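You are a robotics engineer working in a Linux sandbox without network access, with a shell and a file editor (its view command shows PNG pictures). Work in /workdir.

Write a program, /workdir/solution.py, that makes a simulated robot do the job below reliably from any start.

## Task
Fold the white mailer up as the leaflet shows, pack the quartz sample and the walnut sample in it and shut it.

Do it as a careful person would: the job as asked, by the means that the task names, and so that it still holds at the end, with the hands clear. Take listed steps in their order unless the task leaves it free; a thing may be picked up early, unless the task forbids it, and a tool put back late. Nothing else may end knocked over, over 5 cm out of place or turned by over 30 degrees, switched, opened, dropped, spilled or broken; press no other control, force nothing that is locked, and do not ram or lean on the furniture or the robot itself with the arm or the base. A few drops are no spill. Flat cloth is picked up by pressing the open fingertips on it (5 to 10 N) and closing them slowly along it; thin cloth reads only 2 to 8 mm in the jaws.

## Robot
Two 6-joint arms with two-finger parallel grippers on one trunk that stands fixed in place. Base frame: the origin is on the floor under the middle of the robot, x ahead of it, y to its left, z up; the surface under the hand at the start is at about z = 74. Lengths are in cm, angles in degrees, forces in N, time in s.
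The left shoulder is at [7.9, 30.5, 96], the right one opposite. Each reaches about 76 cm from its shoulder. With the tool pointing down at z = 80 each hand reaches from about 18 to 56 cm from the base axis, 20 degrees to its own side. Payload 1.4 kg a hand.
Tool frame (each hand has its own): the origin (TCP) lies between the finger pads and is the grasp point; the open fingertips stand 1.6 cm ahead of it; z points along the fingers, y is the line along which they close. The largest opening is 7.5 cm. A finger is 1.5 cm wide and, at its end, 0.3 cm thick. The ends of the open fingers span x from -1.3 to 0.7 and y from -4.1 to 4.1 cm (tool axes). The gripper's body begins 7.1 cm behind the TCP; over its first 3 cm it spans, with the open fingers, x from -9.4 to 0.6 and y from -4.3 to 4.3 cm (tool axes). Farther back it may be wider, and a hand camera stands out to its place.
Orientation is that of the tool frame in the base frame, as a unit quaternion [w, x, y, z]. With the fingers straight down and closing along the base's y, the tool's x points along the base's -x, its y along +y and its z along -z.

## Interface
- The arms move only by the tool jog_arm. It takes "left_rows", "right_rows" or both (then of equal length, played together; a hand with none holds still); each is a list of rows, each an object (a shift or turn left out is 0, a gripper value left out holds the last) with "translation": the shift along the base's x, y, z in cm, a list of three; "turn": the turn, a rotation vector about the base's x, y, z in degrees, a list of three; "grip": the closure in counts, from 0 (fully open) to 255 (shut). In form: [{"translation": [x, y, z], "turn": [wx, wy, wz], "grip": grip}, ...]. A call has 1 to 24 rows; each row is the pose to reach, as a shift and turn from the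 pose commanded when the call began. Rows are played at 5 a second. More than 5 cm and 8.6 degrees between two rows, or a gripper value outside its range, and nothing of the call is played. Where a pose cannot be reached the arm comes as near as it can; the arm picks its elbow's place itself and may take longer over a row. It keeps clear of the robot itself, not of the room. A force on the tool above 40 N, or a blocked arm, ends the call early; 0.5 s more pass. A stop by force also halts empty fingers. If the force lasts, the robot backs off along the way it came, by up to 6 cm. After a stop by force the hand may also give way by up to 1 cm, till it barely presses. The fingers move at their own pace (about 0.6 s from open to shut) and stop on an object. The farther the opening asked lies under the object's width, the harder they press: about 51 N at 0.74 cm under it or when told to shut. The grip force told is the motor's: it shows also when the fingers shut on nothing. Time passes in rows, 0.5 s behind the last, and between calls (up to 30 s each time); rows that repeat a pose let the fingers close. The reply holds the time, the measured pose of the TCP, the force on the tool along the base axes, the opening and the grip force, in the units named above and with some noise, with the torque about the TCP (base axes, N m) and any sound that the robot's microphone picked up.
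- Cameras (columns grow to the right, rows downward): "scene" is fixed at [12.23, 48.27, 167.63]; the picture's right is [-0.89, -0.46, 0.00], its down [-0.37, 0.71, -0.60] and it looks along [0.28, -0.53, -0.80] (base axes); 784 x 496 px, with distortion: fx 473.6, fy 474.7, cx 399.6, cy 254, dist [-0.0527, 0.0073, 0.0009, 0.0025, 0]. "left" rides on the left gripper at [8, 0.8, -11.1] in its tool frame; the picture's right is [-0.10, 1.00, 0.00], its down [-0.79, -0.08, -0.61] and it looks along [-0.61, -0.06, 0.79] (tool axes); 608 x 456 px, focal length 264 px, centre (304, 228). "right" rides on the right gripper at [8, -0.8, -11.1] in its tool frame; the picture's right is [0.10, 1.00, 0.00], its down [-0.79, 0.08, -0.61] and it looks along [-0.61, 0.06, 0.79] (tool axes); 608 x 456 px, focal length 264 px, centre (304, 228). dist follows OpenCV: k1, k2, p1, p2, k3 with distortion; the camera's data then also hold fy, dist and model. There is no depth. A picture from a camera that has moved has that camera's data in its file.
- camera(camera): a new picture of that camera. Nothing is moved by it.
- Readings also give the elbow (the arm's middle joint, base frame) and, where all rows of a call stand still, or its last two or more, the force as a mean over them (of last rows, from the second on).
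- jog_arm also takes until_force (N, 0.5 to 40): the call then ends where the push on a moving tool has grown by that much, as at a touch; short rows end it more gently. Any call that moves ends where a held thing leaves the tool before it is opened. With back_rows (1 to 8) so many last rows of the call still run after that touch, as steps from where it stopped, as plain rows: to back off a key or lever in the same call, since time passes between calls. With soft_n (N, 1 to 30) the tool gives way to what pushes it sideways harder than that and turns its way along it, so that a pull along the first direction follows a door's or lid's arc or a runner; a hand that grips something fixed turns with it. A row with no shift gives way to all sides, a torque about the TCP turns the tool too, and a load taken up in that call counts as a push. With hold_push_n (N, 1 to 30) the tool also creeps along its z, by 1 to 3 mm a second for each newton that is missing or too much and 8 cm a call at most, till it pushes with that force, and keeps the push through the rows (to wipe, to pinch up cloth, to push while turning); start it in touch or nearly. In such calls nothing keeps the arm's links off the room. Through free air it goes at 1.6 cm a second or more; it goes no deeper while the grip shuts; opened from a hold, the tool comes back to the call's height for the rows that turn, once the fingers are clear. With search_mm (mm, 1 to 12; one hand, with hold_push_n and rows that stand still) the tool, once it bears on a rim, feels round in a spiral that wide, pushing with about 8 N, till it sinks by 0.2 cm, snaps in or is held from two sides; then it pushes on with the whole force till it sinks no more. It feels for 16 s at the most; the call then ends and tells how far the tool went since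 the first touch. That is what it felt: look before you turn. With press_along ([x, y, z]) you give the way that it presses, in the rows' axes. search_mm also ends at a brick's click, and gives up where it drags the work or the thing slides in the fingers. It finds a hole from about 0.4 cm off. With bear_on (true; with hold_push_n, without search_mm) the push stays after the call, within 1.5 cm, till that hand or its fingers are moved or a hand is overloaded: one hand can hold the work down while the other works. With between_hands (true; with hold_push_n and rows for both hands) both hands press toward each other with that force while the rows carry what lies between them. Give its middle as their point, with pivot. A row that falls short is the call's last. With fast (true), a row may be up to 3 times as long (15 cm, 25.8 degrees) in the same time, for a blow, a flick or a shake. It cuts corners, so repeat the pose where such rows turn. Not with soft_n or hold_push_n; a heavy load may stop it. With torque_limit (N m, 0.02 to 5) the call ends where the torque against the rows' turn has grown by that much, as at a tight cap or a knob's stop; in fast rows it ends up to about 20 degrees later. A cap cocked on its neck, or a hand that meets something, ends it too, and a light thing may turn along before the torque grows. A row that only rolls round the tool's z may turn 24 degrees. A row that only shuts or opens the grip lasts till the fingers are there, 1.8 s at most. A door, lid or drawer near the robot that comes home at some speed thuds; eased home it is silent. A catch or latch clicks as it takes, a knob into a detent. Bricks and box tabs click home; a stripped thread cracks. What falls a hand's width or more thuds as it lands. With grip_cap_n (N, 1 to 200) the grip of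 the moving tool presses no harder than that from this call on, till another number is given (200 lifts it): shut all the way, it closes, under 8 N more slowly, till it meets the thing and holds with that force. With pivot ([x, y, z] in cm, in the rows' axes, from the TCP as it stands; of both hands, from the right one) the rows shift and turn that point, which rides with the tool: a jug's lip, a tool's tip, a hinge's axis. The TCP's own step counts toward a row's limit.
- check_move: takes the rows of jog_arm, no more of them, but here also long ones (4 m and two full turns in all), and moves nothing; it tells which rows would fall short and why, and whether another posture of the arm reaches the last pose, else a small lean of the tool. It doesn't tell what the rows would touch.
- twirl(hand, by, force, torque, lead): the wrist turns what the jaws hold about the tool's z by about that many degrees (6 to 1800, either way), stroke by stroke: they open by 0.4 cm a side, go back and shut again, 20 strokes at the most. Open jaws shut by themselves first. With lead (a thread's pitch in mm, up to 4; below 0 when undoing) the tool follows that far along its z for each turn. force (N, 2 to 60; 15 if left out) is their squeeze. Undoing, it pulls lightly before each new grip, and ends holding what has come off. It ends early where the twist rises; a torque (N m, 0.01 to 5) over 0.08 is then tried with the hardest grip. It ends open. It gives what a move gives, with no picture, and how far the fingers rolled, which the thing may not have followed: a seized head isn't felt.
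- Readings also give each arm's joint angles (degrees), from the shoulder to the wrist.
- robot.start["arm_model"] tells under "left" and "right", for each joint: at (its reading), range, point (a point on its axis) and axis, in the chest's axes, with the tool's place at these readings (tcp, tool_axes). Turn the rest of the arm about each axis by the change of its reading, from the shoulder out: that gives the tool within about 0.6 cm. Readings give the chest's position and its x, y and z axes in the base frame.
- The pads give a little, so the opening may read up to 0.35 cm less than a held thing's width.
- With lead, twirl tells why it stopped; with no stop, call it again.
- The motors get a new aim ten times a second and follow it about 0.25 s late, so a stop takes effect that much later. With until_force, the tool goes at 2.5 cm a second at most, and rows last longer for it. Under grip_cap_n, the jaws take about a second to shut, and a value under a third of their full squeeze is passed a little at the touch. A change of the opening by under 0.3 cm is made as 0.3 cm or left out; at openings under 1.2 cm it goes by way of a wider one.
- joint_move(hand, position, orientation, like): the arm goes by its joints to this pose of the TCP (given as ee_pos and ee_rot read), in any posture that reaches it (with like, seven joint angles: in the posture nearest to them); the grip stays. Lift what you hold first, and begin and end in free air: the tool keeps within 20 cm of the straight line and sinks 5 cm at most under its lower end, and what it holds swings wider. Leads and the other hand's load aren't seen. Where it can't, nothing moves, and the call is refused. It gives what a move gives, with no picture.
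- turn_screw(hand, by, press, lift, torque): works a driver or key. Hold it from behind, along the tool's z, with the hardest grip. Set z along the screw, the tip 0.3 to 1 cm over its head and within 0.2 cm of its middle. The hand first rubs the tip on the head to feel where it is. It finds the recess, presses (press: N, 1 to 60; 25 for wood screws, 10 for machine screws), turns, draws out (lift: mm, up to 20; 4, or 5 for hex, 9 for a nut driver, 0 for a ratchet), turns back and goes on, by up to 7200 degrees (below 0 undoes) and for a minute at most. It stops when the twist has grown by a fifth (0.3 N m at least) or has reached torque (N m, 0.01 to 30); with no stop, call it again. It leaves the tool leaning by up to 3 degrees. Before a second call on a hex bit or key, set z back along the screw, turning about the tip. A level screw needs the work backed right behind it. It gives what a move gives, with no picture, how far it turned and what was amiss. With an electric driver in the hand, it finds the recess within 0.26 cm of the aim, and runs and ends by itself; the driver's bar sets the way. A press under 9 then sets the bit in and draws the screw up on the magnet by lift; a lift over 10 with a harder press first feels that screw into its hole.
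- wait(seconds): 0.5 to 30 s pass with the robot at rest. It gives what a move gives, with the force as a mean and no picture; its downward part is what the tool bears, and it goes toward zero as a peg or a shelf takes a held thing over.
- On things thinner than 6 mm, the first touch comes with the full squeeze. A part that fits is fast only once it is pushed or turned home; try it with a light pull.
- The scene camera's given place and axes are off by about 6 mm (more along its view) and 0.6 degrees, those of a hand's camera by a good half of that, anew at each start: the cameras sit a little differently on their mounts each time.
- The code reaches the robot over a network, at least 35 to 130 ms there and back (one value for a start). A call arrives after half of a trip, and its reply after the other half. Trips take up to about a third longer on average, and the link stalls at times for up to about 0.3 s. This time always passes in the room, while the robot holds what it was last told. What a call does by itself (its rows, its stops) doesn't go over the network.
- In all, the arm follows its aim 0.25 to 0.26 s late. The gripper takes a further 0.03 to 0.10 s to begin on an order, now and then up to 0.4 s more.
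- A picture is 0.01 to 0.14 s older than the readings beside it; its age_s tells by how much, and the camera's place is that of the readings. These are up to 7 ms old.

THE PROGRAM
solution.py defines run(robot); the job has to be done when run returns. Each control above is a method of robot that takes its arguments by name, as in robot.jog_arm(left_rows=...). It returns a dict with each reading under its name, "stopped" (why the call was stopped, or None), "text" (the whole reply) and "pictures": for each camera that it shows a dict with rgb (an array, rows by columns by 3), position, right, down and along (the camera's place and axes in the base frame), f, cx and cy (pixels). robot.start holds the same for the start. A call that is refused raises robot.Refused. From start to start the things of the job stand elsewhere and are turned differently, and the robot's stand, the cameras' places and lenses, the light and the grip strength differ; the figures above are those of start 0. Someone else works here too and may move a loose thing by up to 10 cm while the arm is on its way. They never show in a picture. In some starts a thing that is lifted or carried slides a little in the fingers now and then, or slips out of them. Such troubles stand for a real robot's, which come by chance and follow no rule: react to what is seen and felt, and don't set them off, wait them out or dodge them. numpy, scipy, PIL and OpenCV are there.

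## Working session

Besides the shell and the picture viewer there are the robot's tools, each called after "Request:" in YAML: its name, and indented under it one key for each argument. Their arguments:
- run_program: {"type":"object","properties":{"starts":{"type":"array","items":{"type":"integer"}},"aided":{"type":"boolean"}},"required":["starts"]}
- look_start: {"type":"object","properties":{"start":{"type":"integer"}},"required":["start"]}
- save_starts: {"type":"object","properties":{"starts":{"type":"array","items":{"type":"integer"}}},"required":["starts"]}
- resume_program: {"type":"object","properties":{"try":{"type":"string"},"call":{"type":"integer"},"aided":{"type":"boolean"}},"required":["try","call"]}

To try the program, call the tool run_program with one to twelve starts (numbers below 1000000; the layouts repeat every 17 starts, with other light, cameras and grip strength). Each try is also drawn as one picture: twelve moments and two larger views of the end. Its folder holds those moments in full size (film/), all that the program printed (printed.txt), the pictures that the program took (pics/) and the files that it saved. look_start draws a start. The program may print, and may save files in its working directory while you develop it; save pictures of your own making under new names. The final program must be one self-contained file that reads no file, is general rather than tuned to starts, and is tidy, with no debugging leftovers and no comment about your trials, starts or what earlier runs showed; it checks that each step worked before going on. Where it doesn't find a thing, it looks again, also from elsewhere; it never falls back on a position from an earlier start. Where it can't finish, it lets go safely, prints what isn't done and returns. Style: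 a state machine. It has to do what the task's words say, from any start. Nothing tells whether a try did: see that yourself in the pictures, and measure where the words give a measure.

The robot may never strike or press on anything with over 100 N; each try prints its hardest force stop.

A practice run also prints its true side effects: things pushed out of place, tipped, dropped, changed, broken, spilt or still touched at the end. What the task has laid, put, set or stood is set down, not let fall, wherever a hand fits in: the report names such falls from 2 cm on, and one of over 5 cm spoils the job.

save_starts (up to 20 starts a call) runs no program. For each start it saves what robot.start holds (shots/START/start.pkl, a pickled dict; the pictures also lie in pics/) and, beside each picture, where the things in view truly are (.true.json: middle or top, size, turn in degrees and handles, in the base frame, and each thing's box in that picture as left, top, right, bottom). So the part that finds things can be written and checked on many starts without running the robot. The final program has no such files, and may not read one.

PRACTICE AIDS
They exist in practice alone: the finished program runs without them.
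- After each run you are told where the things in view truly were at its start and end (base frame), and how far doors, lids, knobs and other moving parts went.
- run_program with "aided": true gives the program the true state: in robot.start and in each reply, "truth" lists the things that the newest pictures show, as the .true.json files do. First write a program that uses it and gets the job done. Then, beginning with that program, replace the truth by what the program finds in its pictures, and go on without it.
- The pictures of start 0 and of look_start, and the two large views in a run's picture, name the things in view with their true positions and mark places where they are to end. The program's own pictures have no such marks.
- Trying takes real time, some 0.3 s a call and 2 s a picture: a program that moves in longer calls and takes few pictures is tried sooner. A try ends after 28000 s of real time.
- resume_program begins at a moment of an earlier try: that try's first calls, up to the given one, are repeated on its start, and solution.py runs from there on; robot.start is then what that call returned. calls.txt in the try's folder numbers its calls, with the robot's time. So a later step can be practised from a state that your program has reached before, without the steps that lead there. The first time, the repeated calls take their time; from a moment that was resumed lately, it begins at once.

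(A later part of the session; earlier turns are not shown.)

Request:
run_program:
  starts: [340001,340002,425001,425002,425010,425011,425014,425018,425019,425007]
  aided: true

```text
start 340001: the program ran to its end; ended at 375 s after 192 calls; force stops 0; side effects: sample mailer front is still touched; picture: runs/073_start340001/film.png
truly, at the start (base frame, cm): white mailer middle [41.5, -7.7, 74.1], turned -74.0 degrees; quartz sample middle [37.2, 21.2, 74.9], turned 24.0 degrees; white mailer inside top [41.9, -7.6, 74.3], turned -74.0 degrees; walnut sample middle [33.5, -48.5, 74.9], turned -23.0 degrees; white mailer left front ear middle [29.9, 1.5, 74.1], turned to -0.0 degrees (shut 90.0, open 0.0); white mailer left outer wall middle [38.0, 4.8, 74.1], turned to -0.0 degrees (shut 90.0, open 0.0); white mailer left wall top middle [37.1, 8.2, 74.1], turned to 0.0 degrees (shut 90.0, open 0.0); white mailer front wall middle [33.1, -10.1, 74.1], turned to 0.0 degrees (shut 90.0, open 0.0); white mailer left inner wall middle [36.2, 11.5, 74.1], turned to 0.0 degrees (shut 90.0, open 0.0); white mailer right front ear middle [36.4, -21.6, 74.1], turned to -0.0 degrees (shut 90.0, open 0.0); white mailer left back ear middle [46.6, 6.2, 74.1], turned to 0.0 degrees (shut 90.0, open 0.0); white mailer right outer wall middle [45.0, -20.2, 74.1], turned to -0.0 degrees (shut 90.0, open 0.0); white mailer back wall middle [50.0, -5.3, 74.1], turned to -0.0 degrees (shut 90.0, open 0.0); white mailer right wall top middle [45.9, -23.6, 74.1], turned to 0.0 degrees (shut 90.0, open 0.0); white mailer right inner wall middle [46.9, -26.9, 74.1], turned to 0.0 degrees (shut 90.0, open 0.0); white mailer left lid wing middle [55.4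, 7.6, 74.1], turned to 0.0 degrees (shut 90.0, open 0.0)
truly, at the end (base frame, cm): white mailer middle [41.0, 11.3, 74.6], turned -179.0 degrees; quartz sample middle [44.7, 50.0, 74.9], turned 2.0 degrees; white mailer inside top [41.0, 10.9, 74.7], turned -179.0 degrees; walnut sample middle [33.5, -48.5, 74.9], turned -23.0 degrees; white mailer front wall middle [40.9, 19.8, 76.3], turned to 18.9 degrees (shut 90.0, open 0.0); white mailer tuck flap middle [41.5, -9.8, 86.9], turned to 0.0 degrees (shut 90.0, open 0.0); white mailer left front ear middle [52.9, 20.0, 76.3], turned to 0.0 degrees (shut 90.0, open 0.0); white mailer right front ear middle [28.9, 19.5, 76.3], turned to 0.0 degrees (shut 90.0, open 0.0); white mailer lid middle [41.3, -3.4, 81.7], turned to 0.5 degrees (shut 90.0, open 0.0); white mailer left outer wall middle [54.0, 11.6, 74.7], turned to 0.7 degrees (shut 90.0, open 0.0); white mailer left lid wing middle [52.4, -3.2, 81.7], turned to 0.1 degrees (shut 90.0, open 0.0); white mailer right outer wall middle [28.0, 11.0, 74.7], turned to 0.8 degrees (shut 90.0, open 0.0); white mailer back wall middle [41.2, 3.2, 76.2], turned to 44.0 degrees (shut 90.0, open 0.0); white mailer left wall top middle [57.5, 11.6, 74.7], turned to 0.2 degrees (shut 90.0, open 0.0); white mailer right lid wing middle [30.3, -3.6, 81.7], turned to 1.3 degrees (shut 90.0, open 0.0); white mailer right wall top middle [24.6, 11.0, 74.7], turned to 0.1 degrees (shut 90.0, open 0.0)
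truly, parts that move: white mailer left front ear turns from 90 (shut) to 0 (open) degrees: -0 at the start, -0 to -0 on the way, 0 at the end; white mailer left outer wall turns from 90 (shut) to 0 (open) degrees: -0 at the start, -0.8 to 0.8 on the way, 0.7 at the end; white mailer left wall top turns from 90 (shut) to 0 (open) degrees: 0 at the start, 0 to 0.2 on the way, 0.2 at the end; white mailer front wall turns from 90 (shut) to 0 (open) degrees: 0 at the start, 0 to 19.3 on the way, 18.9 at the end; white mailer left inner wall turns from 90 (shut) to 0 (open) degrees: 0 at the start, 0 to 0 on the way, 0 at the end; white mailer right front ear turns from 90 (shut) to 0 (open) degrees: -0 at the start, -0 to -0 on the way, 0 at the end; white mailer left back ear turns from 90 (shut) to 0 (open) degrees: 0 at the start, 0 to 0.3 on the way, 0.3 at the end; white mailer right outer wall turns from 90 (shut) to 0 (open) degrees: -0 at the start, -8.6 to 0.8 on the way, 0.8 at the end

start 340002: the program ran to its end; ended at 795 s after 411 calls; force stops 0; side effects: sample mailer front is still touched; picture: runs/073_start340002/film.png
truly, at the start (base frame, cm): white mailer middle [53.5, 13.6, 74.1], turned 126.0 degrees; quartz sample middle [28.4, 30.8, 74.9], turned 176.0 degrees; white mailer inside top [53.2, 13.4, 74.3], turned 126.0 degrees; walnut sample middle [45.6, -16.4, 74.9], turned 115.0 degrees; white mailer right back ear middle [39.5, 18.1, 74.1], turned to 0.0 degrees (shut 90.0, open 0.0); white mailer right lid wing middle [32.9, 12.1, 74.1], turned to 0.0 degrees (shut 90.0, open 0.0); white mailer right inner wall middle [41.7, 29.6, 74.1], turned to 0.0 degrees (shut 90.0, open 0.0); white mailer right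 wall top middle [43.8, 26.9, 74.1], turned to 0.0 degrees (shut 90.0, open 0.0); white mailer right outer wall middle [45.8, 24.1, 74.1], turned to -0.0 degrees (shut 90.0, open 0.0); white mailer back wall middle [46.4, 8.4, 74.1], turned to -0.0 degrees (shut 90.0, open 0.0); white mailer lid middle [39.5, 3.2, 74.1], turned to -0.0 degrees (shut 90.0, open 0.0); white mailer right front ear middle [53.4, 28.4, 74.1], turned to -0.0 degrees (shut 90.0, open 0.0); white mailer tuck flap middle [32.8, -1.7, 74.1], turned to -0.0 degrees (shut 90.0, open 0.0); white mailer front wall middle [60.6, 18.8, 74.1], turned to 0.0 degrees (shut 90.0, open 0.0); mailer leaflet middle [68.8, -43.4, 87.3], turned -91.0 degrees; white mailer left lid wing middle [46.0, -5.7, 74.1], turned to 0.0 degrees (shut 90.0, open 0.0)
truly, at the end (base frame, cm): white mailer middle [41.7, 11.4, 74.6], turned -178.0 degrees; quartz sample middle [46.0, 49.8, 74.9], turned -179.0 degrees; white mailer inside top [41.7, 11.0, 74.8], turned -178.0 degrees; white mailer front wall middle [41.4, 19.9, 76.4], turned to 18.3 degrees (shut 90.0, open 0.0); white mailer tuck flap middle [42.3, -9.9, 86.8], turned to 0.0 degrees (shut 90.0, open 0.0); white mailer left front ear middle [53.4, 20.2, 76.3], turned to 0.1 degrees (shut 90.0, open 0.0); white mailer right front ear middle [29.4, 19.4, 76.3], turned to 0.0 degrees (shut 90.0, open 0.0); white mailer lid middle [42.1, -3.4, 81.6], turned to 0.4 degrees (shut 90.0, open 0.0); white mailer left outer wall middle [54.6, 11.8, 74.7], turned to 0.6 degrees (shut 90.0, open 0.0); white mailer right outer wall middle [28.7, 11.0, 74.7], turned to 0.5 degrees (shut 90.0, open 0.0); white mailer left lid wing middle [53.1, -3.1, 81.6], turned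 to 0.2 degrees (shut 90.0, open 0.0); white mailer back wall middle [41.9, 3.3, 76.1], turned to 43.6 degrees (shut 90.0, open 0.0); white mailer left wall top middle [58.1, 11.9, 74.7], turned to -0.0 degrees (shut 90.0, open 0.0); white mailer right lid wing middle [31.1, -3.8, 81.6], turned to 1.4 degrees (shut 90.0, open 0.0); white mailer right wall top middle [25.2, 10.9, 74.7], turned to 0.2 degrees (shut 90.0, open 0.0); white mailer left back ear middle [53.9, 3.8, 76.1], turned to 0.6 degrees (shut 90.0, open 0.0)
truly, parts that move: white mailer right back ear turns from 90 (shut) to 0 (open) degrees: 0 at the start, 0 to 1.3 on the way, 1.3 at the end; white mailer right lid wing turns from 90 (shut) to 0 (open) degrees: 0 at the start, 0 to 1.4 on the way, 1.4 at the end; white mailer right inner wall turns from 90 (shut) to 0 (open) degrees: 0 at the start, 0 to 0 on the way, 0 at the end; white mailer right wall top turns from 90 (shut) to 0 (open) degrees: 0 at the start, 0 to 0.2 on the way, 0.2 at the end; white mailer right outer wall turns from 90 (shut) to 0 (open) degrees: -0 at the start, -8.4 to 0.5 on the way, 0.5 at the end; white mailer back wall turns from 90 (shut) to 0 (open) degrees: -0 at the start, -0.4 to 91.4 on the way, 43.6 at the end; white mailer lid turns from 90 (shut) to 0 (open) degrees: -0 at the start, -0 to 0.6 on the way, 0.4 at the end; white mailer right front ear turns from 90 (shut) to 0 (open) degrees: -0 at the start, -0 to 0.1 on the way, 0 at the end
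Setback while trying to slide the blank to the edge: the blank will not slide into place.

start 425001: the program ran to its end; ended at 349 s after 181 calls; force stops 0; side effects: sample mailer front is still touched; picture: runs/073_start425001/film.png
truly, at the start (base frame, cm): white mailer middle [41.5, -7.7, 74.1], turned -74.0 degrees; quartz sample middle [37.2, 21.2, 74.9], turned 24.0 degrees; white mailer inside top [41.9, -7.6, 74.3], turned -74.0 degrees; walnut sample middle [33.6, -48.5, 74.9], turned -23.0 degrees; white mailer left front ear middle [29.9, 1.5, 74.1], turned to -0.0 degrees (shut 90.0, open 0.0); white mailer left wall top middle [37.1, 8.2, 74.1], turned to 0.0 degrees (shut 90.0, open 0.0); white mailer left inner wall middle [36.2, 11.5, 74.1], turned to 0.0 degrees (shut 90.0, open 0.0); white mailer left outer wall middle [38.0, 4.8, 74.1], turned to -0.0 degrees (shut 90.0, open 0.0); white mailer front wall middle [33.1, -10.1, 74.1], turned to 0.0 degrees (shut 90.0, open 0.0); white mailer left back ear middle [46.6, 6.2, 74.1], turned to 0.0 degrees (shut 90.0, open 0.0); white mailer back wall middle [50.0, -5.3, 74.1], turned to -0.0 degrees (shut 90.0, open 0.0); white mailer right front ear middle [36.4, -21.6, 74.1], turned to -0.0 degrees (shut 90.0, open 0.0); white mailer left lid wing middle [55.4, 7.6, 74.1], turned to 0.0 degrees (shut 90.0, open 0.0); white mailer right outer wall middle [45.0, -20.2, 74.1], turned to -0.0 degrees (shut 90.0, open 0.0); white mailer lid middle [58.3, -3.0, 74.1], turned to -0.0 degrees (shut 90.0, open 0.0); white mailer right back ear middle [53.1, -16.9, 74.1], turned to 0.0 degrees (shut 90.0, open 0.0)
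truly, at the end (base frame, cm): white mailer middle [41.2, 11.5, 74.6], turned -179.0 degrees; quartz sample middle [45.0, 50.0, 74.9], turned 1.0 degrees; white mailer inside top [41.2, 11.1, 74.7], turned -179.0 degrees; walnut sample middle [33.6, -48.5, 74.9], turned -23.0 degrees; white mailer front wall middle [40.9, 20.0, 76.3], turned to 18.9 degrees (shut 90.0, open 0.0); white mailer tuck flap middle [41.7, -9.6, 86.9], turned to 0.0 degrees (shut 90.0, open 0.0); white mailer left front ear middle [52.9, 20.2, 76.2], turned to 0.0 degrees (shut 90.0, open 0.0); white mailer right front ear middle [29.0, 19.6, 76.2], turned to 0.0 degrees (shut 90.0, open 0.0); white mailer lid middle [41.5, -3.2, 81.6], turned to 0.5 degrees (shut 90.0, open 0.0); white mailer left outer wall middle [54.1, 11.8, 74.6], turned to 0.7 degrees (shut 90.0, open 0.0); white mailer left lid wing middle [52.5, -3.0, 81.7], turned to 0.2 degrees (shut 90.0, open 0.0); white mailer right outer wall middle [28.2, 11.2, 74.6], turned to 0.8 degrees (shut 90.0, open 0.0); white mailer back wall middle [41.3, 3.4, 76.1], turned to 43.6 degrees (shut 90.0, open 0.0); white mailer left wall top middle [57.6, 11.9, 74.7], turned to 0.2 degrees (shut 90.0, open 0.0); white mailer right lid wing middle [30.5, -3.5, 81.7], turned to 1.3 degrees (shut 90.0, open 0.0); white mailer left back ear middle [53.3, 3.8, 76.1], turned to 0.5 degrees (shut 90.0, open 0.0)
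truly, parts that move: white mailer left front ear turns from 90 (shut) to 0 (open) degrees: -0 at the start, -0 to -0 on the way, 0 at the end; white mailer left wall top turns from 90 (shut) to 0 (open) degrees: 0 at the start, 0 to 0.2 on the way, 0.2 at the end; white mailer left inner wall turns from 90 (shut) to 0 (open) degrees: 0 at the start, 0 to 0 on the way, 0 at the end; white mailer left outer wall turns from 90 (shut) to 0 (open) degrees: -0 at the start, -0.7 to 0.7 on the way, 0.7 at the end; white mailer front wall turns from 90 (shut) to 0 (open) degrees: 0 at the start, 0 to 19.8 on the way, 18.9 at the end; white mailer left back ear turns from 90 (shut) to 0 (open) degrees: 0 at the start, 0 to 0.5 on the way, 0.5 at the end; white mailer back wall turns from 90 (shut) to 0 (open) degrees: -0 at the start, -1.1 to 91.3 on the way, 43.6 at the end; white mailer right front ear turns from 90 (shut) to 0 (open) degrees: -0 at the start, -0 to -0 on the way, 0 at the end

start 425002: the program ran to its end; ended at 359 s after 182 calls; force stops 0; side effects: sample mailer front is still touched; picture: runs/073_start425002/film.png
truly, at the start (base frame, cm): white mailer middle [53.5, 13.6, 74.1], turned 126.0 degrees; quartz sample middle [28.4, 30.8, 74.9], turned 176.0 degrees; white mailer inside top [53.2, 13.4, 74.3], turned 126.0 degrees; walnut sample middle [45.6, -16.4, 74.9], turned 115.0 degrees; white mailer tuck flap middle [32.8, -1.7, 74.1], turned to -0.0 degrees (shut 90.0, open 0.0); white mailer lid middle [39.5, 3.2, 74.1], turned to -0.0 degrees (shut 90.0, open 0.0); white mailer right lid wing middle [32.9, 12.1, 74.1], turned to 0.0 degrees (shut 90.0, open 0.0); white mailer right inner wall middle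 [41.7, 29.6, 74.1], turned to 0.0 degrees (shut 90.0, open 0.0); white mailer right wall top middle [43.8, 26.9, 74.1], turned to 0.0 degrees (shut 90.0, open 0.0); white mailer right back ear middle [39.5, 18.1, 74.1], turned to 0.0 degrees (shut 90.0, open 0.0); white mailer right outer wall middle [45.8, 24.1, 74.1], turned to -0.0 degrees (shut 90.0, open 0.0); white mailer left lid wing middle [46.0, -5.7, 74.1], turned to 0.0 degrees (shut 90.0, open 0.0); white mailer back wall middle [46.4, 8.4, 74.1], turned to -0.0 degrees (shut 90.0, open 0.0); white mailer right front ear middle [53.4, 28.4, 74.1], turned to -0.0 degrees (shut 90.0, open 0.0); white mailer left back ear middle [53.7, -1.2, 74.1], turned to 0.0 degrees (shut 90.0, open 0.0); white mailer front wall middle [60.6, 18.8, 74.1], turned to 0.0 degrees (shut 90.0, open 0.0)
truly, at the end (base frame, cm): white mailer middle [41.7, 11.5, 74.5], turned -178.0 degrees; quartz sample middle [45.8, 49.7, 74.9], turned -180.0 degrees; white mailer inside top [41.7, 11.1, 74.7], turned -178.0 degrees; walnut sample middle [30.0, -49.9, 74.9], turned -179.0 degrees; white mailer front wall middle [41.4, 20.0, 76.2], turned to 19.4 degrees (shut 90.0, open 0.0); white mailer tuck flap middle [42.3, -9.5, 87.0], turned to 0.0 degrees (shut 90.0, open 0.0); white mailer left front ear middle [53.4, 20.2, 76.1], turned to 0.0 degrees (shut 90.0, open 0.0); white mailer right front ear middle [29.4, 19.5, 76.1], turned to 0.0 degrees (shut 90.0, open 0.0); white mailer lid middle [42.1, -3.2, 81.7], turned to 0.4 degrees (shut 90.0, open 0.0); white mailer left outer wall middle [54.6, 11.9, 74.6], turned to 0.5 degrees (shut 90.0, open 0.0); white mailer left lid wing middle [53.1, -2.9, 81.7], turned to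 0.1 degrees (shut 90.0, open 0.0); white mailer right outer wall middle [28.7, 11.1, 74.6], turned to 0.6 degrees (shut 90.0, open 0.0); white mailer back wall middle [41.9, 3.4, 76.2], turned to 43.5 degrees (shut 90.0, open 0.0); white mailer left wall top middle [58.1, 12.0, 74.6], turned to -0.0 degrees (shut 90.0, open 0.0); white mailer right wall top middle [25.2, 11.0, 74.6], turned to 0.1 degrees (shut 90.0, open 0.0); white mailer left back ear middle [53.9, 3.9, 76.1], turned to 0.2 degrees (shut 90.0, open 0.0)
truly, parts that move: white mailer tuck flap turns from 90 (shut) to 0 (open) degrees: -0 at the start, -0 to -0 on the way, 0 at the end; white mailer lid turns from 90 (shut) to 0 (open) degrees: -0 at the start, -0 to 0.5 on the way, 0.4 at the end; white mailer right lid wing turns from 90 (shut) to 0 (open) degrees: 0 at the start, 0 to 1.3 on the way, 1.3 at the end; white mailer right inner wall turns from 90 (shut) to 0 (open) degrees: 0 at the start, 0 to 0 on the way, 0 at the end; white mailer right wall top turns from 90 (shut) to 0 (open) degrees: 0 at the start, 0 to 0.2 on the way, 0.1 at the end; white mailer right back ear turns from 90 (shut) to 0 (open) degrees: 0 at the start, 0 to 1.4 on the way, 1.3 at the end; white mailer right outer wall turns from 90 (shut) to 0 (open) degrees: -0 at the start, -8.3 to 0.6 on the way, 0.6 at the end; white mailer left lid wing turns from 90 (shut) to 0 (open) degrees: 0 at the start, 0 to 0.1 on the way, 0.1 at the end

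start 425010: the program ran to its end; ended at 323 s after 168 calls; force stops 0; side effects: sample mailer front is still touched; picture: runs/073_start425010/film.png
truly, at the start (base frame, cm): white mailer middle [31.3, -10.9, 74.1], turned -129.0 degrees; quartz sample middle [33.0, 28.2, 74.9], turned 170.0 degrees; white mailer inside top [31.7, -11.1, 74.3], turned -129.0 degrees; walnut sample middle [26.2, -50.2, 74.9], turned -145.0 degrees; white mailer left front ear middle [32.2, 3.9, 74.1], turned to -0.0 degrees (shut 90.0, open 0.0); white mailer front wall middle [24.5, -5.3, 74.1], turned to 0.0 degrees (shut 90.0, open 0.0); white mailer left outer wall middle [39.6, -0.8, 74.1], turned to -0.0 degrees (shut 90.0, open 0.0); white mailer left wall top middle [41.8, 1.9, 74.1], turned to 0.0 degrees (shut 90.0, open 0.0); white mailer right back ear middle [30.5, -25.7, 74.1], turned to 0.0 degrees (shut 90.0, open 0.0); white mailer left inner wall middle [43.9, 4.5, 74.1], turned to 0.0 degrees (shut 90.0, open 0.0); white mailer right outer wall middle [23.1, -21.0, 74.1], turned to -0.0 degrees (shut 90.0, open 0.0); white mailer right wall top middle [20.9, -23.7, 74.1], turned to 0.0 degrees (shut 90.0, open 0.0); white mailer right lid wing middle [37.9, -30.5, 74.1], turned to 0.0 degrees (shut 90.0, open 0.0); white mailer right inner wall middle [18.8, -26.3, 74.1], turned to 0.0 degrees (shut 90.0, open 0.0); white mailer right front ear middle [17.0, -14.7, 74.1], turned to -0.0 degrees (shut 90.0, open 0.0); white mailer back wall middle [38.2, -16.5, 74.1], turned to -0.0 degrees (shut 90.0, open 0.0)
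truly, at the end (base frame, cm): white mailer middle [41.5, 11.2, 74.5], turned -179.0 degrees; quartz sample middle [45.6, 49.7, 74.9], turned 179.0 degrees; white mailer inside top [41.5, 10.7, 74.7], turned -179.0 degrees; walnut sample middle [26.2, -50.2, 74.9], turned -145.0 degrees; white mailer front wall middle [41.3, 19.7, 76.2], turned to 19.3 degrees (shut 90.0, open 0.0); white mailer tuck flap middle [41.9, -9.9, 87.0], turned to 0.1 degrees (shut 90.0, open 0.0); white mailer left front ear middle [53.3, 19.8, 76.1], turned to 0.1 degrees (shut 90.0, open 0.0); white mailer right front ear middle [29.3, 19.3, 76.1], turned to 0.1 degrees (shut 90.0, open 0.0); white mailer lid middle [41.8, -3.6, 81.7], turned to 0.5 degrees (shut 90.0, open 0.0); white mailer left outer wall middle [54.5, 11.4, 74.6], turned to 0.6 degrees (shut 90.0, open 0.0); white mailer left lid wing middle [52.8, -3.3, 81.7], turned to 0.2 degrees (shut 90.0, open 0.0); white mailer right outer wall middle [28.5, 10.9, 74.6], turned to 0.8 degrees (shut 90.0, open 0.0); white mailer back wall middle [41.7, 3.1, 76.2], turned to 43.5 degrees (shut 90.0, open 0.0); white mailer left wall top middle [58.0, 11.5, 74.6], turned to 0.1 degrees (shut 90.0, open 0.0); white mailer right lid wing middle [30.8, -3.8, 81.8], turned to 1.3 degrees (shut 90.0, open 0.0); white mailer right wall top middle [25.0, 10.8, 74.6], turned to -0.0 degrees (shut 90.0, open 0.0)
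truly, parts that move: white mailer left front ear turns from 90 (shut) to 0 (open) degrees: -0 at the start, -0 to 0.1 on the way, 0.1 at the end; white mailer front wall turns from 90 (shut) to 0 (open) degrees: 0 at the start, 0 to 19.4 on the way, 19.3 at the end; white mailer left outer wall turns from 90 (shut) to 0 (open) degrees: -0 at the start, -0.7 to 0.7 on the way, 0.6 at the end; white mailer left wall top turns from 90 (shut) to 0 (open) degrees: 0 at the start, 0 to 0.1 on the way, 0.1 at the end; white mailer right back ear turns from 90 (shut) to 0 (open) degrees: 0 at the start, 0 to 1.3 on the way, 1.3 at the end; white mailer left inner wall turns from 90 (shut) to 0 (open) degrees: 0 at the start, 0 to 0 on the way, 0 at the end; white mailer right outer wall turns from 90 (shut) to 0 (open) degrees: -0 at the start, -8.7 to 1 on the way, 0.8 at the end; white mailer right wall top turns from 90 (shut) to 0 (open) degrees: 0 at the start, 0 to 0 on the way, -0 at the end

start 425011: the program ran to its end; ended at 288 s after 154 calls; force stops 0; side effects: sample mailer front is still touched; picture: runs/073_start425011/film.png
truly, at the start (base frame, cm): white mailer middle [38.2, -2.2, 74.1], turned -173.0 degrees; quartz sample middle [35.7, 31.2, 74.9], turned -27.0 degrees; white mailer inside top [38.2, -2.6, 74.3], turned -173.0 degrees; walnut sample middle [42.3, -41.6, 74.9], turned 35.0 degrees; white mailer lid middle [40.3, -19.6, 74.1], turned to -0.0 degrees (shut 90.0, open 0.0); white mailer right lid wing middle [29.3, -20.9, 74.1], turned to 0.0 degrees (shut 90.0, open 0.0); white mailer tuck flap middle [41.2, -27.8, 74.1], turned to -0.0 degrees (shut 90.0, open 0.0); white mailer back wall middle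 [39.2, -11.0, 74.1], turned to -0.0 degrees (shut 90.0, open 0.0); white mailer right back ear middle [27.3, -12.3, 74.1], turned to 0.0 degrees (shut 90.0, open 0.0); white mailer left lid wing middle [51.2, -18.3, 74.1], turned to 0.0 degrees (shut 90.0, open 0.0); white mailer right front ear middle [25.2, 4.9, 74.1], turned to -0.0 degrees (shut 90.0, open 0.0); white mailer left back ear middle [51.1, -9.4, 74.1], turned to 0.0 degrees (shut 90.0, open 0.0); white mailer right outer wall middle [25.3, -3.8, 74.1], turned to -0.0 degrees (shut 90.0, open 0.0); white mailer front wall middle [37.1, 6.5, 74.1], turned to 0.0 degrees (shut 90.0, open 0.0); white mailer right wall top middle [21.8, -4.2, 74.1], turned to -0.0 degrees (shut 90.0, open 0.0); white mailer right inner wall middle [18.4, -4.6, 74.1], turned to -0.0 degrees (shut 90.0, open 0.0)
truly, at the end (base frame, cm): white mailer middle [41.1, 11.2, 74.5], turned -179.0 degrees; quartz sample middle [45.3, 49.8, 74.9], turned 0.0 degrees; white mailer inside top [41.1, 10.8, 74.6], turned -179.0 degrees; walnut sample middle [29.9, -50.0, 74.9], turned 0.0 degrees; white mailer front wall middle [41.0, 19.7, 76.1], turned to 19.6 degrees (shut 90.0, open 0.0); white mailer tuck flap middle [41.5, -9.9, 87.0], turned to 0.0 degrees (shut 90.0, open 0.0); white mailer left front ear middle [53.0, 19.8, 76.1], turned to 0.0 degrees (shut 90.0, open 0.0); white mailer right front ear middle [29.0, 19.4, 76.1], turned to 0.0 degrees (shut 90.0, open 0.0); white mailer lid middle [41.4, -3.5, 81.7], turned to 0.5 degrees (shut 90.0, open 0.0); white mailer left outer wall middle [54.1, 11.4, 74.6], turned to 0.8 degrees (shut 90.0, open 0.0); white mailer left lid wing middle [52.4, -3.3, 81.7], turned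 to 0.2 degrees (shut 90.0, open 0.0); white mailer right outer wall middle [28.1, 10.9, 74.6], turned to 0.7 degrees (shut 90.0, open 0.0); white mailer back wall middle [41.3, 3.1, 76.2], turned to 43.4 degrees (shut 90.0, open 0.0); white mailer left wall top middle [57.6, 11.5, 74.6], turned to 0.0 degrees (shut 90.0, open 0.0); white mailer right lid wing middle [30.4, -3.7, 81.8], turned to 1.3 degrees (shut 90.0, open 0.0); white mailer right wall top middle [24.7, 10.9, 74.6], turned to -0.0 degrees (shut 90.0, open 0.0)
truly, parts that move: white mailer lid turns from 90 (shut) to 0 (open) degrees: -0 at the start, -0.1 to 0.5 on the way, 0.5 at the end; white mailer right lid wing turns from 90 (shut) to 0 (open) degrees: 0 at the start, 0 to 1.4 on the way, 1.3 at the end; white mailer tuck flap turns from 90 (shut) to 0 (open) degrees: -0 at the start, -0 to -0 on the way, 0 at the end; white mailer back wall turns from 90 (shut) to 0 (open) degrees: -0 at the start, -1.1 to 91 on the way, 43.4 at the end; white mailer right back ear turns from 90 (shut) to 0 (open) degrees: 0 at the start, 0 to 1.3 on the way, 1.3 at the end; white mailer left lid wing turns from 90 (shut) to 0 (open) degrees: 0 at the start, 0 to 0.2 on the way, 0.2 at the end; white mailer right front ear turns from 90 (shut) to 0 (open) degrees: -0 at the start, -0 to -0 on the way, 0 at the end; white mailer left back ear turns from 90 (shut) to 0 (open) degrees: 0 at the start, 0 to 0.4 on the way, 0.4 at the end

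start 425014: the program ran to its end; ended at 422 s after 223 calls; force stops 0; side effects: sample mailer front is still touched; picture: runs/073_start425014/film.png
truly, at the start (base frame, cm): white mailer middle [39.6, -15.0, 74.1], turned -40.0 degrees; quartz sample middle [34.7, 11.8, 74.9], turned -13.0 degrees; white mailer inside top [39.9, -14.7, 74.3], turned -40.0 degrees; walnut sample middle [31.5, -42.5, 74.9], turned -55.0 degrees; white mailer left inner wall middle [24.3, -2.3, 74.1], turned to 0.0 degrees (shut 90.0, open 0.0); white mailer left wall top middle [26.9, -4.5, 74.1], turned to 0.0 degrees (shut 90.0, open 0.0); white mailer left outer wall middle [29.6, -6.7, 74.1], turned to -0.0 degrees (shut 90.0, open 0.0); white mailer left back ear middle [35.9, -0.7, 74.1], turned to 0.0 degrees (shut 90.0, open 0.0); white mailer left front ear middle [24.9, -14.0, 74.1], turned to -0.0 degrees (shut 90.0, open 0.0); white mailer left lid wing middle [42.3, 5.5, 74.1], turned to 0.0 degrees (shut 90.0, open 0.0); white mailer back wall middle [45.3, -8.2, 74.1], turned to -0.0 degrees (shut 90.0, open 0.0); white mailer front wall middle [34.0, -21.8, 74.1], turned to 0.0 degrees (shut 90.0, open 0.0); white mailer right front ear middle [43.3, -29.3, 74.1], turned to -0.0 degrees (shut 90.0, open 0.0); white mailer lid middle [50.8, -1.6, 74.1], turned to -0.0 degrees (shut 90.0, open 0.0); white mailer tuck flap middle [56.1, 4.8, 74.1], turned to -0.0 degrees (shut 90.0, open 0.0); white mailer right outer wall middle [49.6, -23.3, 74.1], turned to -0.0 degrees (shut 90.0, open 0.0)
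truly, at the end (base frame, cm): white mailer middle [40.7, 11.5, 74.6], turned -179.0 degrees; quartz sample middle [44.9, 49.9, 74.9], turned 0.0 degrees; white mailer inside top [40.7, 11.1, 74.7], turned -179.0 degrees; walnut sample middle [31.1, -48.5, 74.9], turned 1.0 degrees; white mailer front wall middle [40.5, 20.0, 76.3], turned to 18.4 degrees (shut 90.0, open 0.0); white mailer tuck flap middle [41.3, -9.7, 86.8], turned to 0.0 degrees (shut 90.0, open 0.0); white mailer left front ear middle [52.5, 20.2, 76.3], turned to 0.0 degrees (shut 90.0, open 0.0); white mailer right front ear middle [28.5, 19.6, 76.3], turned to 0.1 degrees (shut 90.0, open 0.0); white mailer lid middle [41.1, -3.3, 81.6], turned to 0.5 degrees (shut 90.0, open 0.0); white mailer left outer wall middle [53.7, 11.8, 74.7], turned to 0.7 degrees (shut 90.0, open 0.0); white mailer left lid wing middle [52.1, -3.1, 81.6], turned to 0.1 degrees (shut 90.0, open 0.0); white mailer right outer wall middle [27.7, 11.1, 74.7], turned to 0.8 degrees (shut 90.0, open 0.0); white mailer back wall middle [40.9, 3.4, 76.1], turned to 43.5 degrees (shut 90.0, open 0.0); white mailer right lid wing middle [30.1, -3.6, 81.6], turned to 1.3 degrees (shut 90.0, open 0.0); white mailer left wall top middle [57.2, 11.9, 74.7], turned to 0.3 degrees (shut 90.0, open 0.0); white mailer right wall top middle [24.3, 11.0, 74.7], turned to 0.0 degrees (shut 90.0, open 0.0)
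truly, parts that move: white mailer left inner wall turns from 90 (shut) to 0 (open) degrees: 0 at the start, 0 to 0 on the way, 0 at the end; white mailer left wall top turns from 90 (shut) to 0 (open) degrees: 0 at the start, 0 to 0.3 on the way, 0.3 at the end; white mailer left outer wall turns from 90 (shut) to 0 (open) degrees: -0 at the start, -0.8 to 0.7 on the way, 0.7 at the end; white mailer left back ear turns from 90 (shut) to 0 (open) degrees: 0 at the start, 0 to 0.2 on the way, 0.2 at the end; white mailer left front ear turns from 90 (shut) to 0 (open) degrees: -0 at the start, -0 to -0 on the way, 0 at the end; white mailer left lid wing turns from 90 (shut) to 0 (open) degrees: 0 at the start, 0 to 0.1 on the way, 0.1 at the end; white mailer back wall turns from 90 (shut) to 0 (open) degrees: -0 at the start, -1 to 91.5 on the way, 43.5 at the end; white mailer front wall turns from 90 (shut) to 0 (open) degrees: 0 at the start, 0 to 19.4 on the way, 18.4 at the end

start 425018: the program ran to its end; ended at 345 s after 182 calls; force stops 0; side effects: sample mailer front is still touched; picture: runs/073_start425018/film.png
truly, at the start (base frame, cm): white mailer middle [41.5, -7.7, 74.1], turned -74.0 degrees; quartz sample middle [37.2, 21.2, 74.9], turned 24.0 degrees; white mailer inside top [41.9, -7.6, 74.3], turned -74.0 degrees; walnut sample middle [33.5, -48.5, 74.9], turned -23.0 degrees; white mailer left front ear middle [29.9, 1.5, 74.1], turned to -0.0 degrees (shut 90.0, open 0.0); white mailer left wall top middle [37.1, 8.2, 74.1], turned to 0.0 degrees (shut 90.0, open 0.0); white mailer left outer wall middle [38.0, 4.8, 74.1], turned to -0.0 degrees (shut 90.0, open 0.0); white mailer left inner wall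 middle [36.2, 11.5, 74.1], turned to 0.0 degrees (shut 90.0, open 0.0); white mailer front wall middle [33.1, -10.1, 74.1], turned to 0.0 degrees (shut 90.0, open 0.0); white mailer left back ear middle [46.6, 6.2, 74.1], turned to 0.0 degrees (shut 90.0, open 0.0); white mailer right front ear middle [36.4, -21.6, 74.1], turned to -0.0 degrees (shut 90.0, open 0.0); white mailer right wall top middle [45.9, -23.6, 74.1], turned to 0.0 degrees (shut 90.0, open 0.0); white mailer right outer wall middle [45.0, -20.2, 74.1], turned to -0.0 degrees (shut 90.0, open 0.0); white mailer back wall middle [50.0, -5.3, 74.1], turned to -0.0 degrees (shut 90.0, open 0.0); white mailer right inner wall middle [46.9, -26.9, 74.1], turned to 0.0 degrees (shut 90.0, open 0.0); white mailer left lid wing middle [55.4, 7.6, 74.1], turned to 0.0 degrees (shut 90.0, open 0.0)
truly, at the end (base frame, cm): white mailer middle [41.0, 11.4, 74.6], turned -178.0 degrees; quartz sample middle [44.3, 50.1, 74.9], turned 3.0 degrees; white mailer inside top [41.0, 11.0, 74.7], turned -178.0 degrees; walnut sample middle [33.5, -48.5, 74.9], turned -23.0 degrees; white mailer front wall middle [40.8, 19.9, 76.2], turned to 19.0 degrees (shut 90.0, open 0.0); white mailer tuck flap middle [41.6, -9.8, 86.9], turned to 0.0 degrees (shut 90.0, open 0.0); white mailer left front ear middle [52.8, 20.1, 76.2], turned to 0.0 degrees (shut 90.0, open 0.0); white mailer right front ear middle [28.8, 19.4, 76.2], turned to 0.1 degrees (shut 90.0, open 0.0); white mailer lid middle [41.4, -3.4, 81.6], turned to 0.4 degrees (shut 90.0, open 0.0); white mailer left outer wall middle [54.0, 11.8, 74.6], turned to 0.7 degrees (shut 90.0, open 0.0); white mailer left lid wing middle [52.5, -3.1, 81.6], turned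 to 0.1 degrees (shut 90.0, open 0.0); white mailer right outer wall middle [28.0, 11.0, 74.6], turned to 0.8 degrees (shut 90.0, open 0.0); white mailer back wall middle [41.2, 3.3, 76.1], turned to 43.3 degrees (shut 90.0, open 0.0); white mailer left wall top middle [57.5, 11.9, 74.7], turned to 0.2 degrees (shut 90.0, open 0.0); white mailer right lid wing middle [30.4, -3.7, 81.7], turned to 1.3 degrees (shut 90.0, open 0.0); white mailer right wall top middle [24.5, 10.9, 74.7], turned to 0.1 degrees (shut 90.0, open 0.0)
truly, parts that move: white mailer left front ear turns from 90 (shut) to 0 (open) degrees: -0 at the start, -0.1 to -0 on the way, 0 at the end; white mailer left wall top turns from 90 (shut) to 0 (open) degrees: 0 at the start, 0 to 0.2 on the way, 0.2 at the end; white mailer left outer wall turns from 90 (shut) to 0 (open) degrees: -0 at the start, -0.9 to 0.8 on the way, 0.7 at the end; white mailer left inner wall turns from 90 (shut) to 0 (open) degrees: 0 at the start, 0 to 0 on the way, 0 at the end; white mailer front wall turns from 90 (shut) to 0 (open) degrees: 0 at the start, 0 to 19.5 on the way, 19 at the end; white mailer left back ear turns from 90 (shut) to 0 (open) degrees: 0 at the start, 0 to 0.2 on the way, 0.2 at the end; white mailer right front ear turns from 90 (shut) to 0 (open) degrees: -0 at the start, -0 to 0.1 on the way, 0.1 at the end; white mailer right wall top turns from 90 (shut) to 0 (open) degrees: 0 at the start, 0 to 0.1 on the way, 0.1 at the end

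start 425019: the program ran to its end; ended at 402 s after 221 calls; force stops 0; side effects: sample mailer front is still touched; picture: runs/073_start425019/film.png
truly, at the start (base frame, cm): white mailer middle [53.5, 13.6, 74.1], turned 126.0 degrees; quartz sample middle [28.4, 30.8, 74.9], turned 176.0 degrees; white mailer inside top [53.2, 13.4, 74.3], turned 126.0 degrees; walnut sample middle [45.6, -16.4, 74.9], turned 115.0 degrees; white mailer right back ear middle [39.5, 18.1, 74.1], turned to 0.0 degrees (shut 90.0, open 0.0); white mailer right lid wing middle [32.9, 12.1, 74.1], turned to 0.0 degrees (shut 90.0, open 0.0); white mailer right wall top middle [43.8, 26.9, 74.1], turned to 0.0 degrees (shut 90.0, open 0.0); white mailer right inner wall middle [41.7, 29.6, 74.1], turned to 0.0 degrees (shut 90.0, open 0.0); white mailer right outer wall middle [45.8, 24.1, 74.1], turned to -0.0 degrees (shut 90.0, open 0.0); white mailer back wall middle [46.4, 8.4, 74.1], turned to -0.0 degrees (shut 90.0, open 0.0); white mailer lid middle [39.5, 3.2, 74.1], turned to -0.0 degrees (shut 90.0, open 0.0); white mailer right front ear middle [53.4, 28.4, 74.1], turned to -0.0 degrees (shut 90.0, open 0.0); white mailer tuck flap middle [32.8, -1.7, 74.1], turned to -0.0 degrees (shut 90.0, open 0.0); white mailer front wall middle [60.6, 18.8, 74.1], turned to 0.0 degrees (shut 90.0, open 0.0); white mailer left lid wing middle [46.0, -5.7, 74.1], turned to 0.0 degrees (shut 90.0, open 0.0); white mailer left back ear middle [53.7, -1.2, 74.1], turned to 0.0 degrees (shut 90.0, open 0.0)
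truly, at the end (base frame, cm): white mailer middle [41.1, 11.4, 74.7], turned -179.0 degrees; quartz sample middle [44.2, 49.4, 74.9], turned 180.0 degrees; white mailer inside top [41.1, 11.0, 74.8], turned -179.0 degrees; walnut sample middle [29.5, -50.0, 74.9], turned 180.0 degrees; white mailer front wall middle [40.9, 19.9, 76.5], turned to 18.1 degrees (shut 90.0, open 0.0); white mailer tuck flap middle [41.5, -9.9, 86.7], turned to 0.0 degrees (shut 90.0, open 0.0); white mailer left front ear middle [52.9, 20.0, 76.5], turned to 0.0 degrees (shut 90.0, open 0.0); white mailer right front ear middle [28.9, 19.5, 76.5], turned to 0.0 degrees (shut 90.0, open 0.0); white mailer lid middle [41.4, -3.5, 81.5], turned to 0.5 degrees (shut 90.0, open 0.0); white mailer left outer wall middle [54.1, 11.6, 74.7], turned to 0.4 degrees (shut 90.0, open 0.0); white mailer right outer wall middle [28.1, 11.1, 74.7], turned to 0.7 degrees (shut 90.0, open 0.0); white mailer left lid wing middle [52.4, -3.3, 81.5], turned to 0.2 degrees (shut 90.0, open 0.0); white mailer back wall middle [41.3, 3.3, 76.1], turned to 43.7 degrees (shut 90.0, open 0.0); white mailer left wall top middle [57.6, 11.7, 74.8], turned to -0.0 degrees (shut 90.0, open 0.0); white mailer right wall top middle [24.6, 11.0, 74.8], turned to 0.1 degrees (shut 90.0, open 0.0); white mailer left back ear middle [53.2, 3.6, 76.0], turned to 0.3 degrees (shut 90.0, open 0.0)
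truly, parts that move: white mailer right back ear turns from 90 (shut) to 0 (open) degrees: 0 at the start, 0 to 1.4 on the way, 1.4 at the end; white mailer right lid wing turns from 90 (shut) to 0 (open) degrees: 0 at the start, 0 to 1.3 on the way, 1.3 at the end; white mailer right wall top turns from 90 (shut) to 0 (open) degrees: 0 at the start, 0 to 0.2 on the way, 0.1 at the end; white mailer right inner wall turns from 90 (shut) to 0 (open) degrees: 0 at the start, 0 to 0 on the way, 0 at the end; white mailer right outer wall turns from 90 (shut) to 0 (open) degrees: -0 at the start, -8.7 to 0.7 on the way, 0.7 at the end; white mailer back wall turns from 90 (shut) to 0 (open) degrees: -0 at the start, -0.3 to 92.1 on the way, 43.7 at the end; white mailer lid turns from 90 (shut) to 0 (open) degrees: -0 at the start, -0 to 1.4 on the way, 0.5 at the end; white mailer right front ear turns from 90 (shut) to 0 (open) degrees: -0 at the start, -0 to -0 on the way, 0 at the end

start 425007: the program ran to its end; ended at 308 s after 167 calls; force stops 1, the hardest at 40 N; side effects: sample mailer front is still touched; picture: runs/073_start425007/film.png
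truly, at the start (base frame, cm): white mailer middle [42.5, -5.8, 74.1], turned 162.0 degrees; quartz sample middle [38.4, 25.5, 74.9], turned 172.0 degrees; white mailer inside top [42.4, -6.2, 74.3], turned 162.0 degrees; walnut sample middle [49.9, -42.0, 74.9], turned -8.0 degrees; white mailer lid middle [37.0, -22.4, 74.1], turned to -0.0 degrees (shut 90.0, open 0.0); white mailer back wall middle [39.7, -14.2, 74.1], turned to -0.0 degrees (shut 90.0, open 0.0); white mailer right lid wing middle [26.5, -18.9, 74.1], turned to 0.0 degrees (shut 90.0, open 0.0); white mailer tuck flap middle [34.4, -30.2, 74.1], turned to -0.0 degrees (shut 90.0, open 0.0); white mailer right back ear middle [28.4, -10.3, 74.1], turned to 0.0 degrees (shut 90.0, open 0.0); white mailer left lid wing middle [47.4, -25.9, 74.1], turned to 0.0 degrees (shut 90.0, open 0.0); white mailer left back ear middle [51.1, -17.9, 74.1], turned to 0.0 degrees (shut 90.0, open 0.0); white mailer right outer wall middle [30.2, -1.7, 74.1], turned to -0.0 degrees (shut 90.0, open 0.0); white mailer right inner wall middle [23.6, 0.5, 74.1], turned to -0.0 degrees (shut 90.0, open 0.0); white mailer right front ear middle [33.9, 6.2, 74.1], turned to -0.0 degrees (shut 90.0, open 0.0); white mailer right wall top middle [26.9, -0.6, 74.1], turned to -0.0 degrees (shut 90.0, open 0.0); white mailer left outer wall middle [54.8, -10.0, 74.1], turned to -0.0 degrees (shut 90.0, open 0.0)
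truly, at the end (base frame, cm): white mailer middle [41.2, 11.1, 74.6], turned -179.0 degrees; white mailer inside top [41.2, 10.7, 74.7], turned -179.0 degrees; walnut sample middle [32.1, -49.8, 74.9], turned -1.0 degrees; white mailer front wall middle [41.0, 19.6, 76.3], turned to 18.8 degrees (shut 90.0, open 0.0); white mailer tuck flap middle [41.6, -9.9, 87.1], turned to 0.0 degrees (shut 90.0, open 0.0); white mailer left front ear middle [53.0, 19.7, 76.2], turned to 0.0 degrees (shut 90.0, open 0.0); white mailer right front ear middle [29.0, 19.2, 76.2], turned to 0.1 degrees (shut 90.0, open 0.0); white mailer lid middle [41.5, -3.6, 81.7], turned to 0.5 degrees (shut 90.0, open 0.0); white mailer left outer wall middle [54.2, 11.4, 74.6], turned to 0.6 degrees (shut 90.0, open 0.0); white mailer left lid wing middle [52.5, -3.4, 81.7], turned to 0.1 degrees (shut 90.0, open 0.0); white mailer right outer wall middle [28.2, 10.8, 74.6], turned to 0.7 degrees (shut 90.0, open 0.0); white mailer back wall middle [41.4, 3.0, 76.2], turned to 44.2 degrees (shut 90.0, open 0.0); white mailer left wall top middle [57.7, 11.4, 74.7], turned to -0.0 degrees (shut 90.0, open 0.0); white mailer right lid wing middle [30.5, -3.8, 81.8], turned to 1.3 degrees (shut 90.0, open 0.0); white mailer left back ear middle [53.3, 3.4, 76.1], turned to 0.1 degrees (shut 90.0, open 0.0); white mailer left inner wall middle [61.1, 11.5, 74.7], turned to 0.0 degrees (shut 90.0, open 0.0)
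truly, parts that move: white mailer lid turns from 90 (shut) to 0 (open) degrees: -0 at the start, -0.1 to 0.6 on the way, 0.5 at the end; white mailer back wall turns from 90 (shut) to 0 (open) degrees: -0 at the start, -1.1 to 92.6 on the way, 44.2 at the end; white mailer right lid wing turns from 90 (shut) to 0 (open) degrees: 0 at the start, 0 to 1.3 on the way, 1.3 at the end; white mailer tuck flap turns from 90 (shut) to 0 (open) degrees: -0 at the start, -0 to -0 on the way, 0 at the end; white mailer right back ear turns from 90 (shut) to 0 (open) degrees: 0 at the start, 0 to 1.3 on the way, 1.3 at the end; white mailer left lid wing turns from 90 (shut) to 0 (open) degrees: 0 at the start, 0 to 0.1 on the way, 0.1 at the end; white mailer left back ear turns from 90 (shut) to 0 (open) degrees: 0 at the start, 0 to 0.1 on the way, 0.1 at the end; white mailer right outer wall turns from 90 (shut) to 0 (open) degrees: -0 at the start, -9.9 to 0.7 on the way, 0.7 at the end
Setback while trying to move the samples aside: a move was cut short.
```

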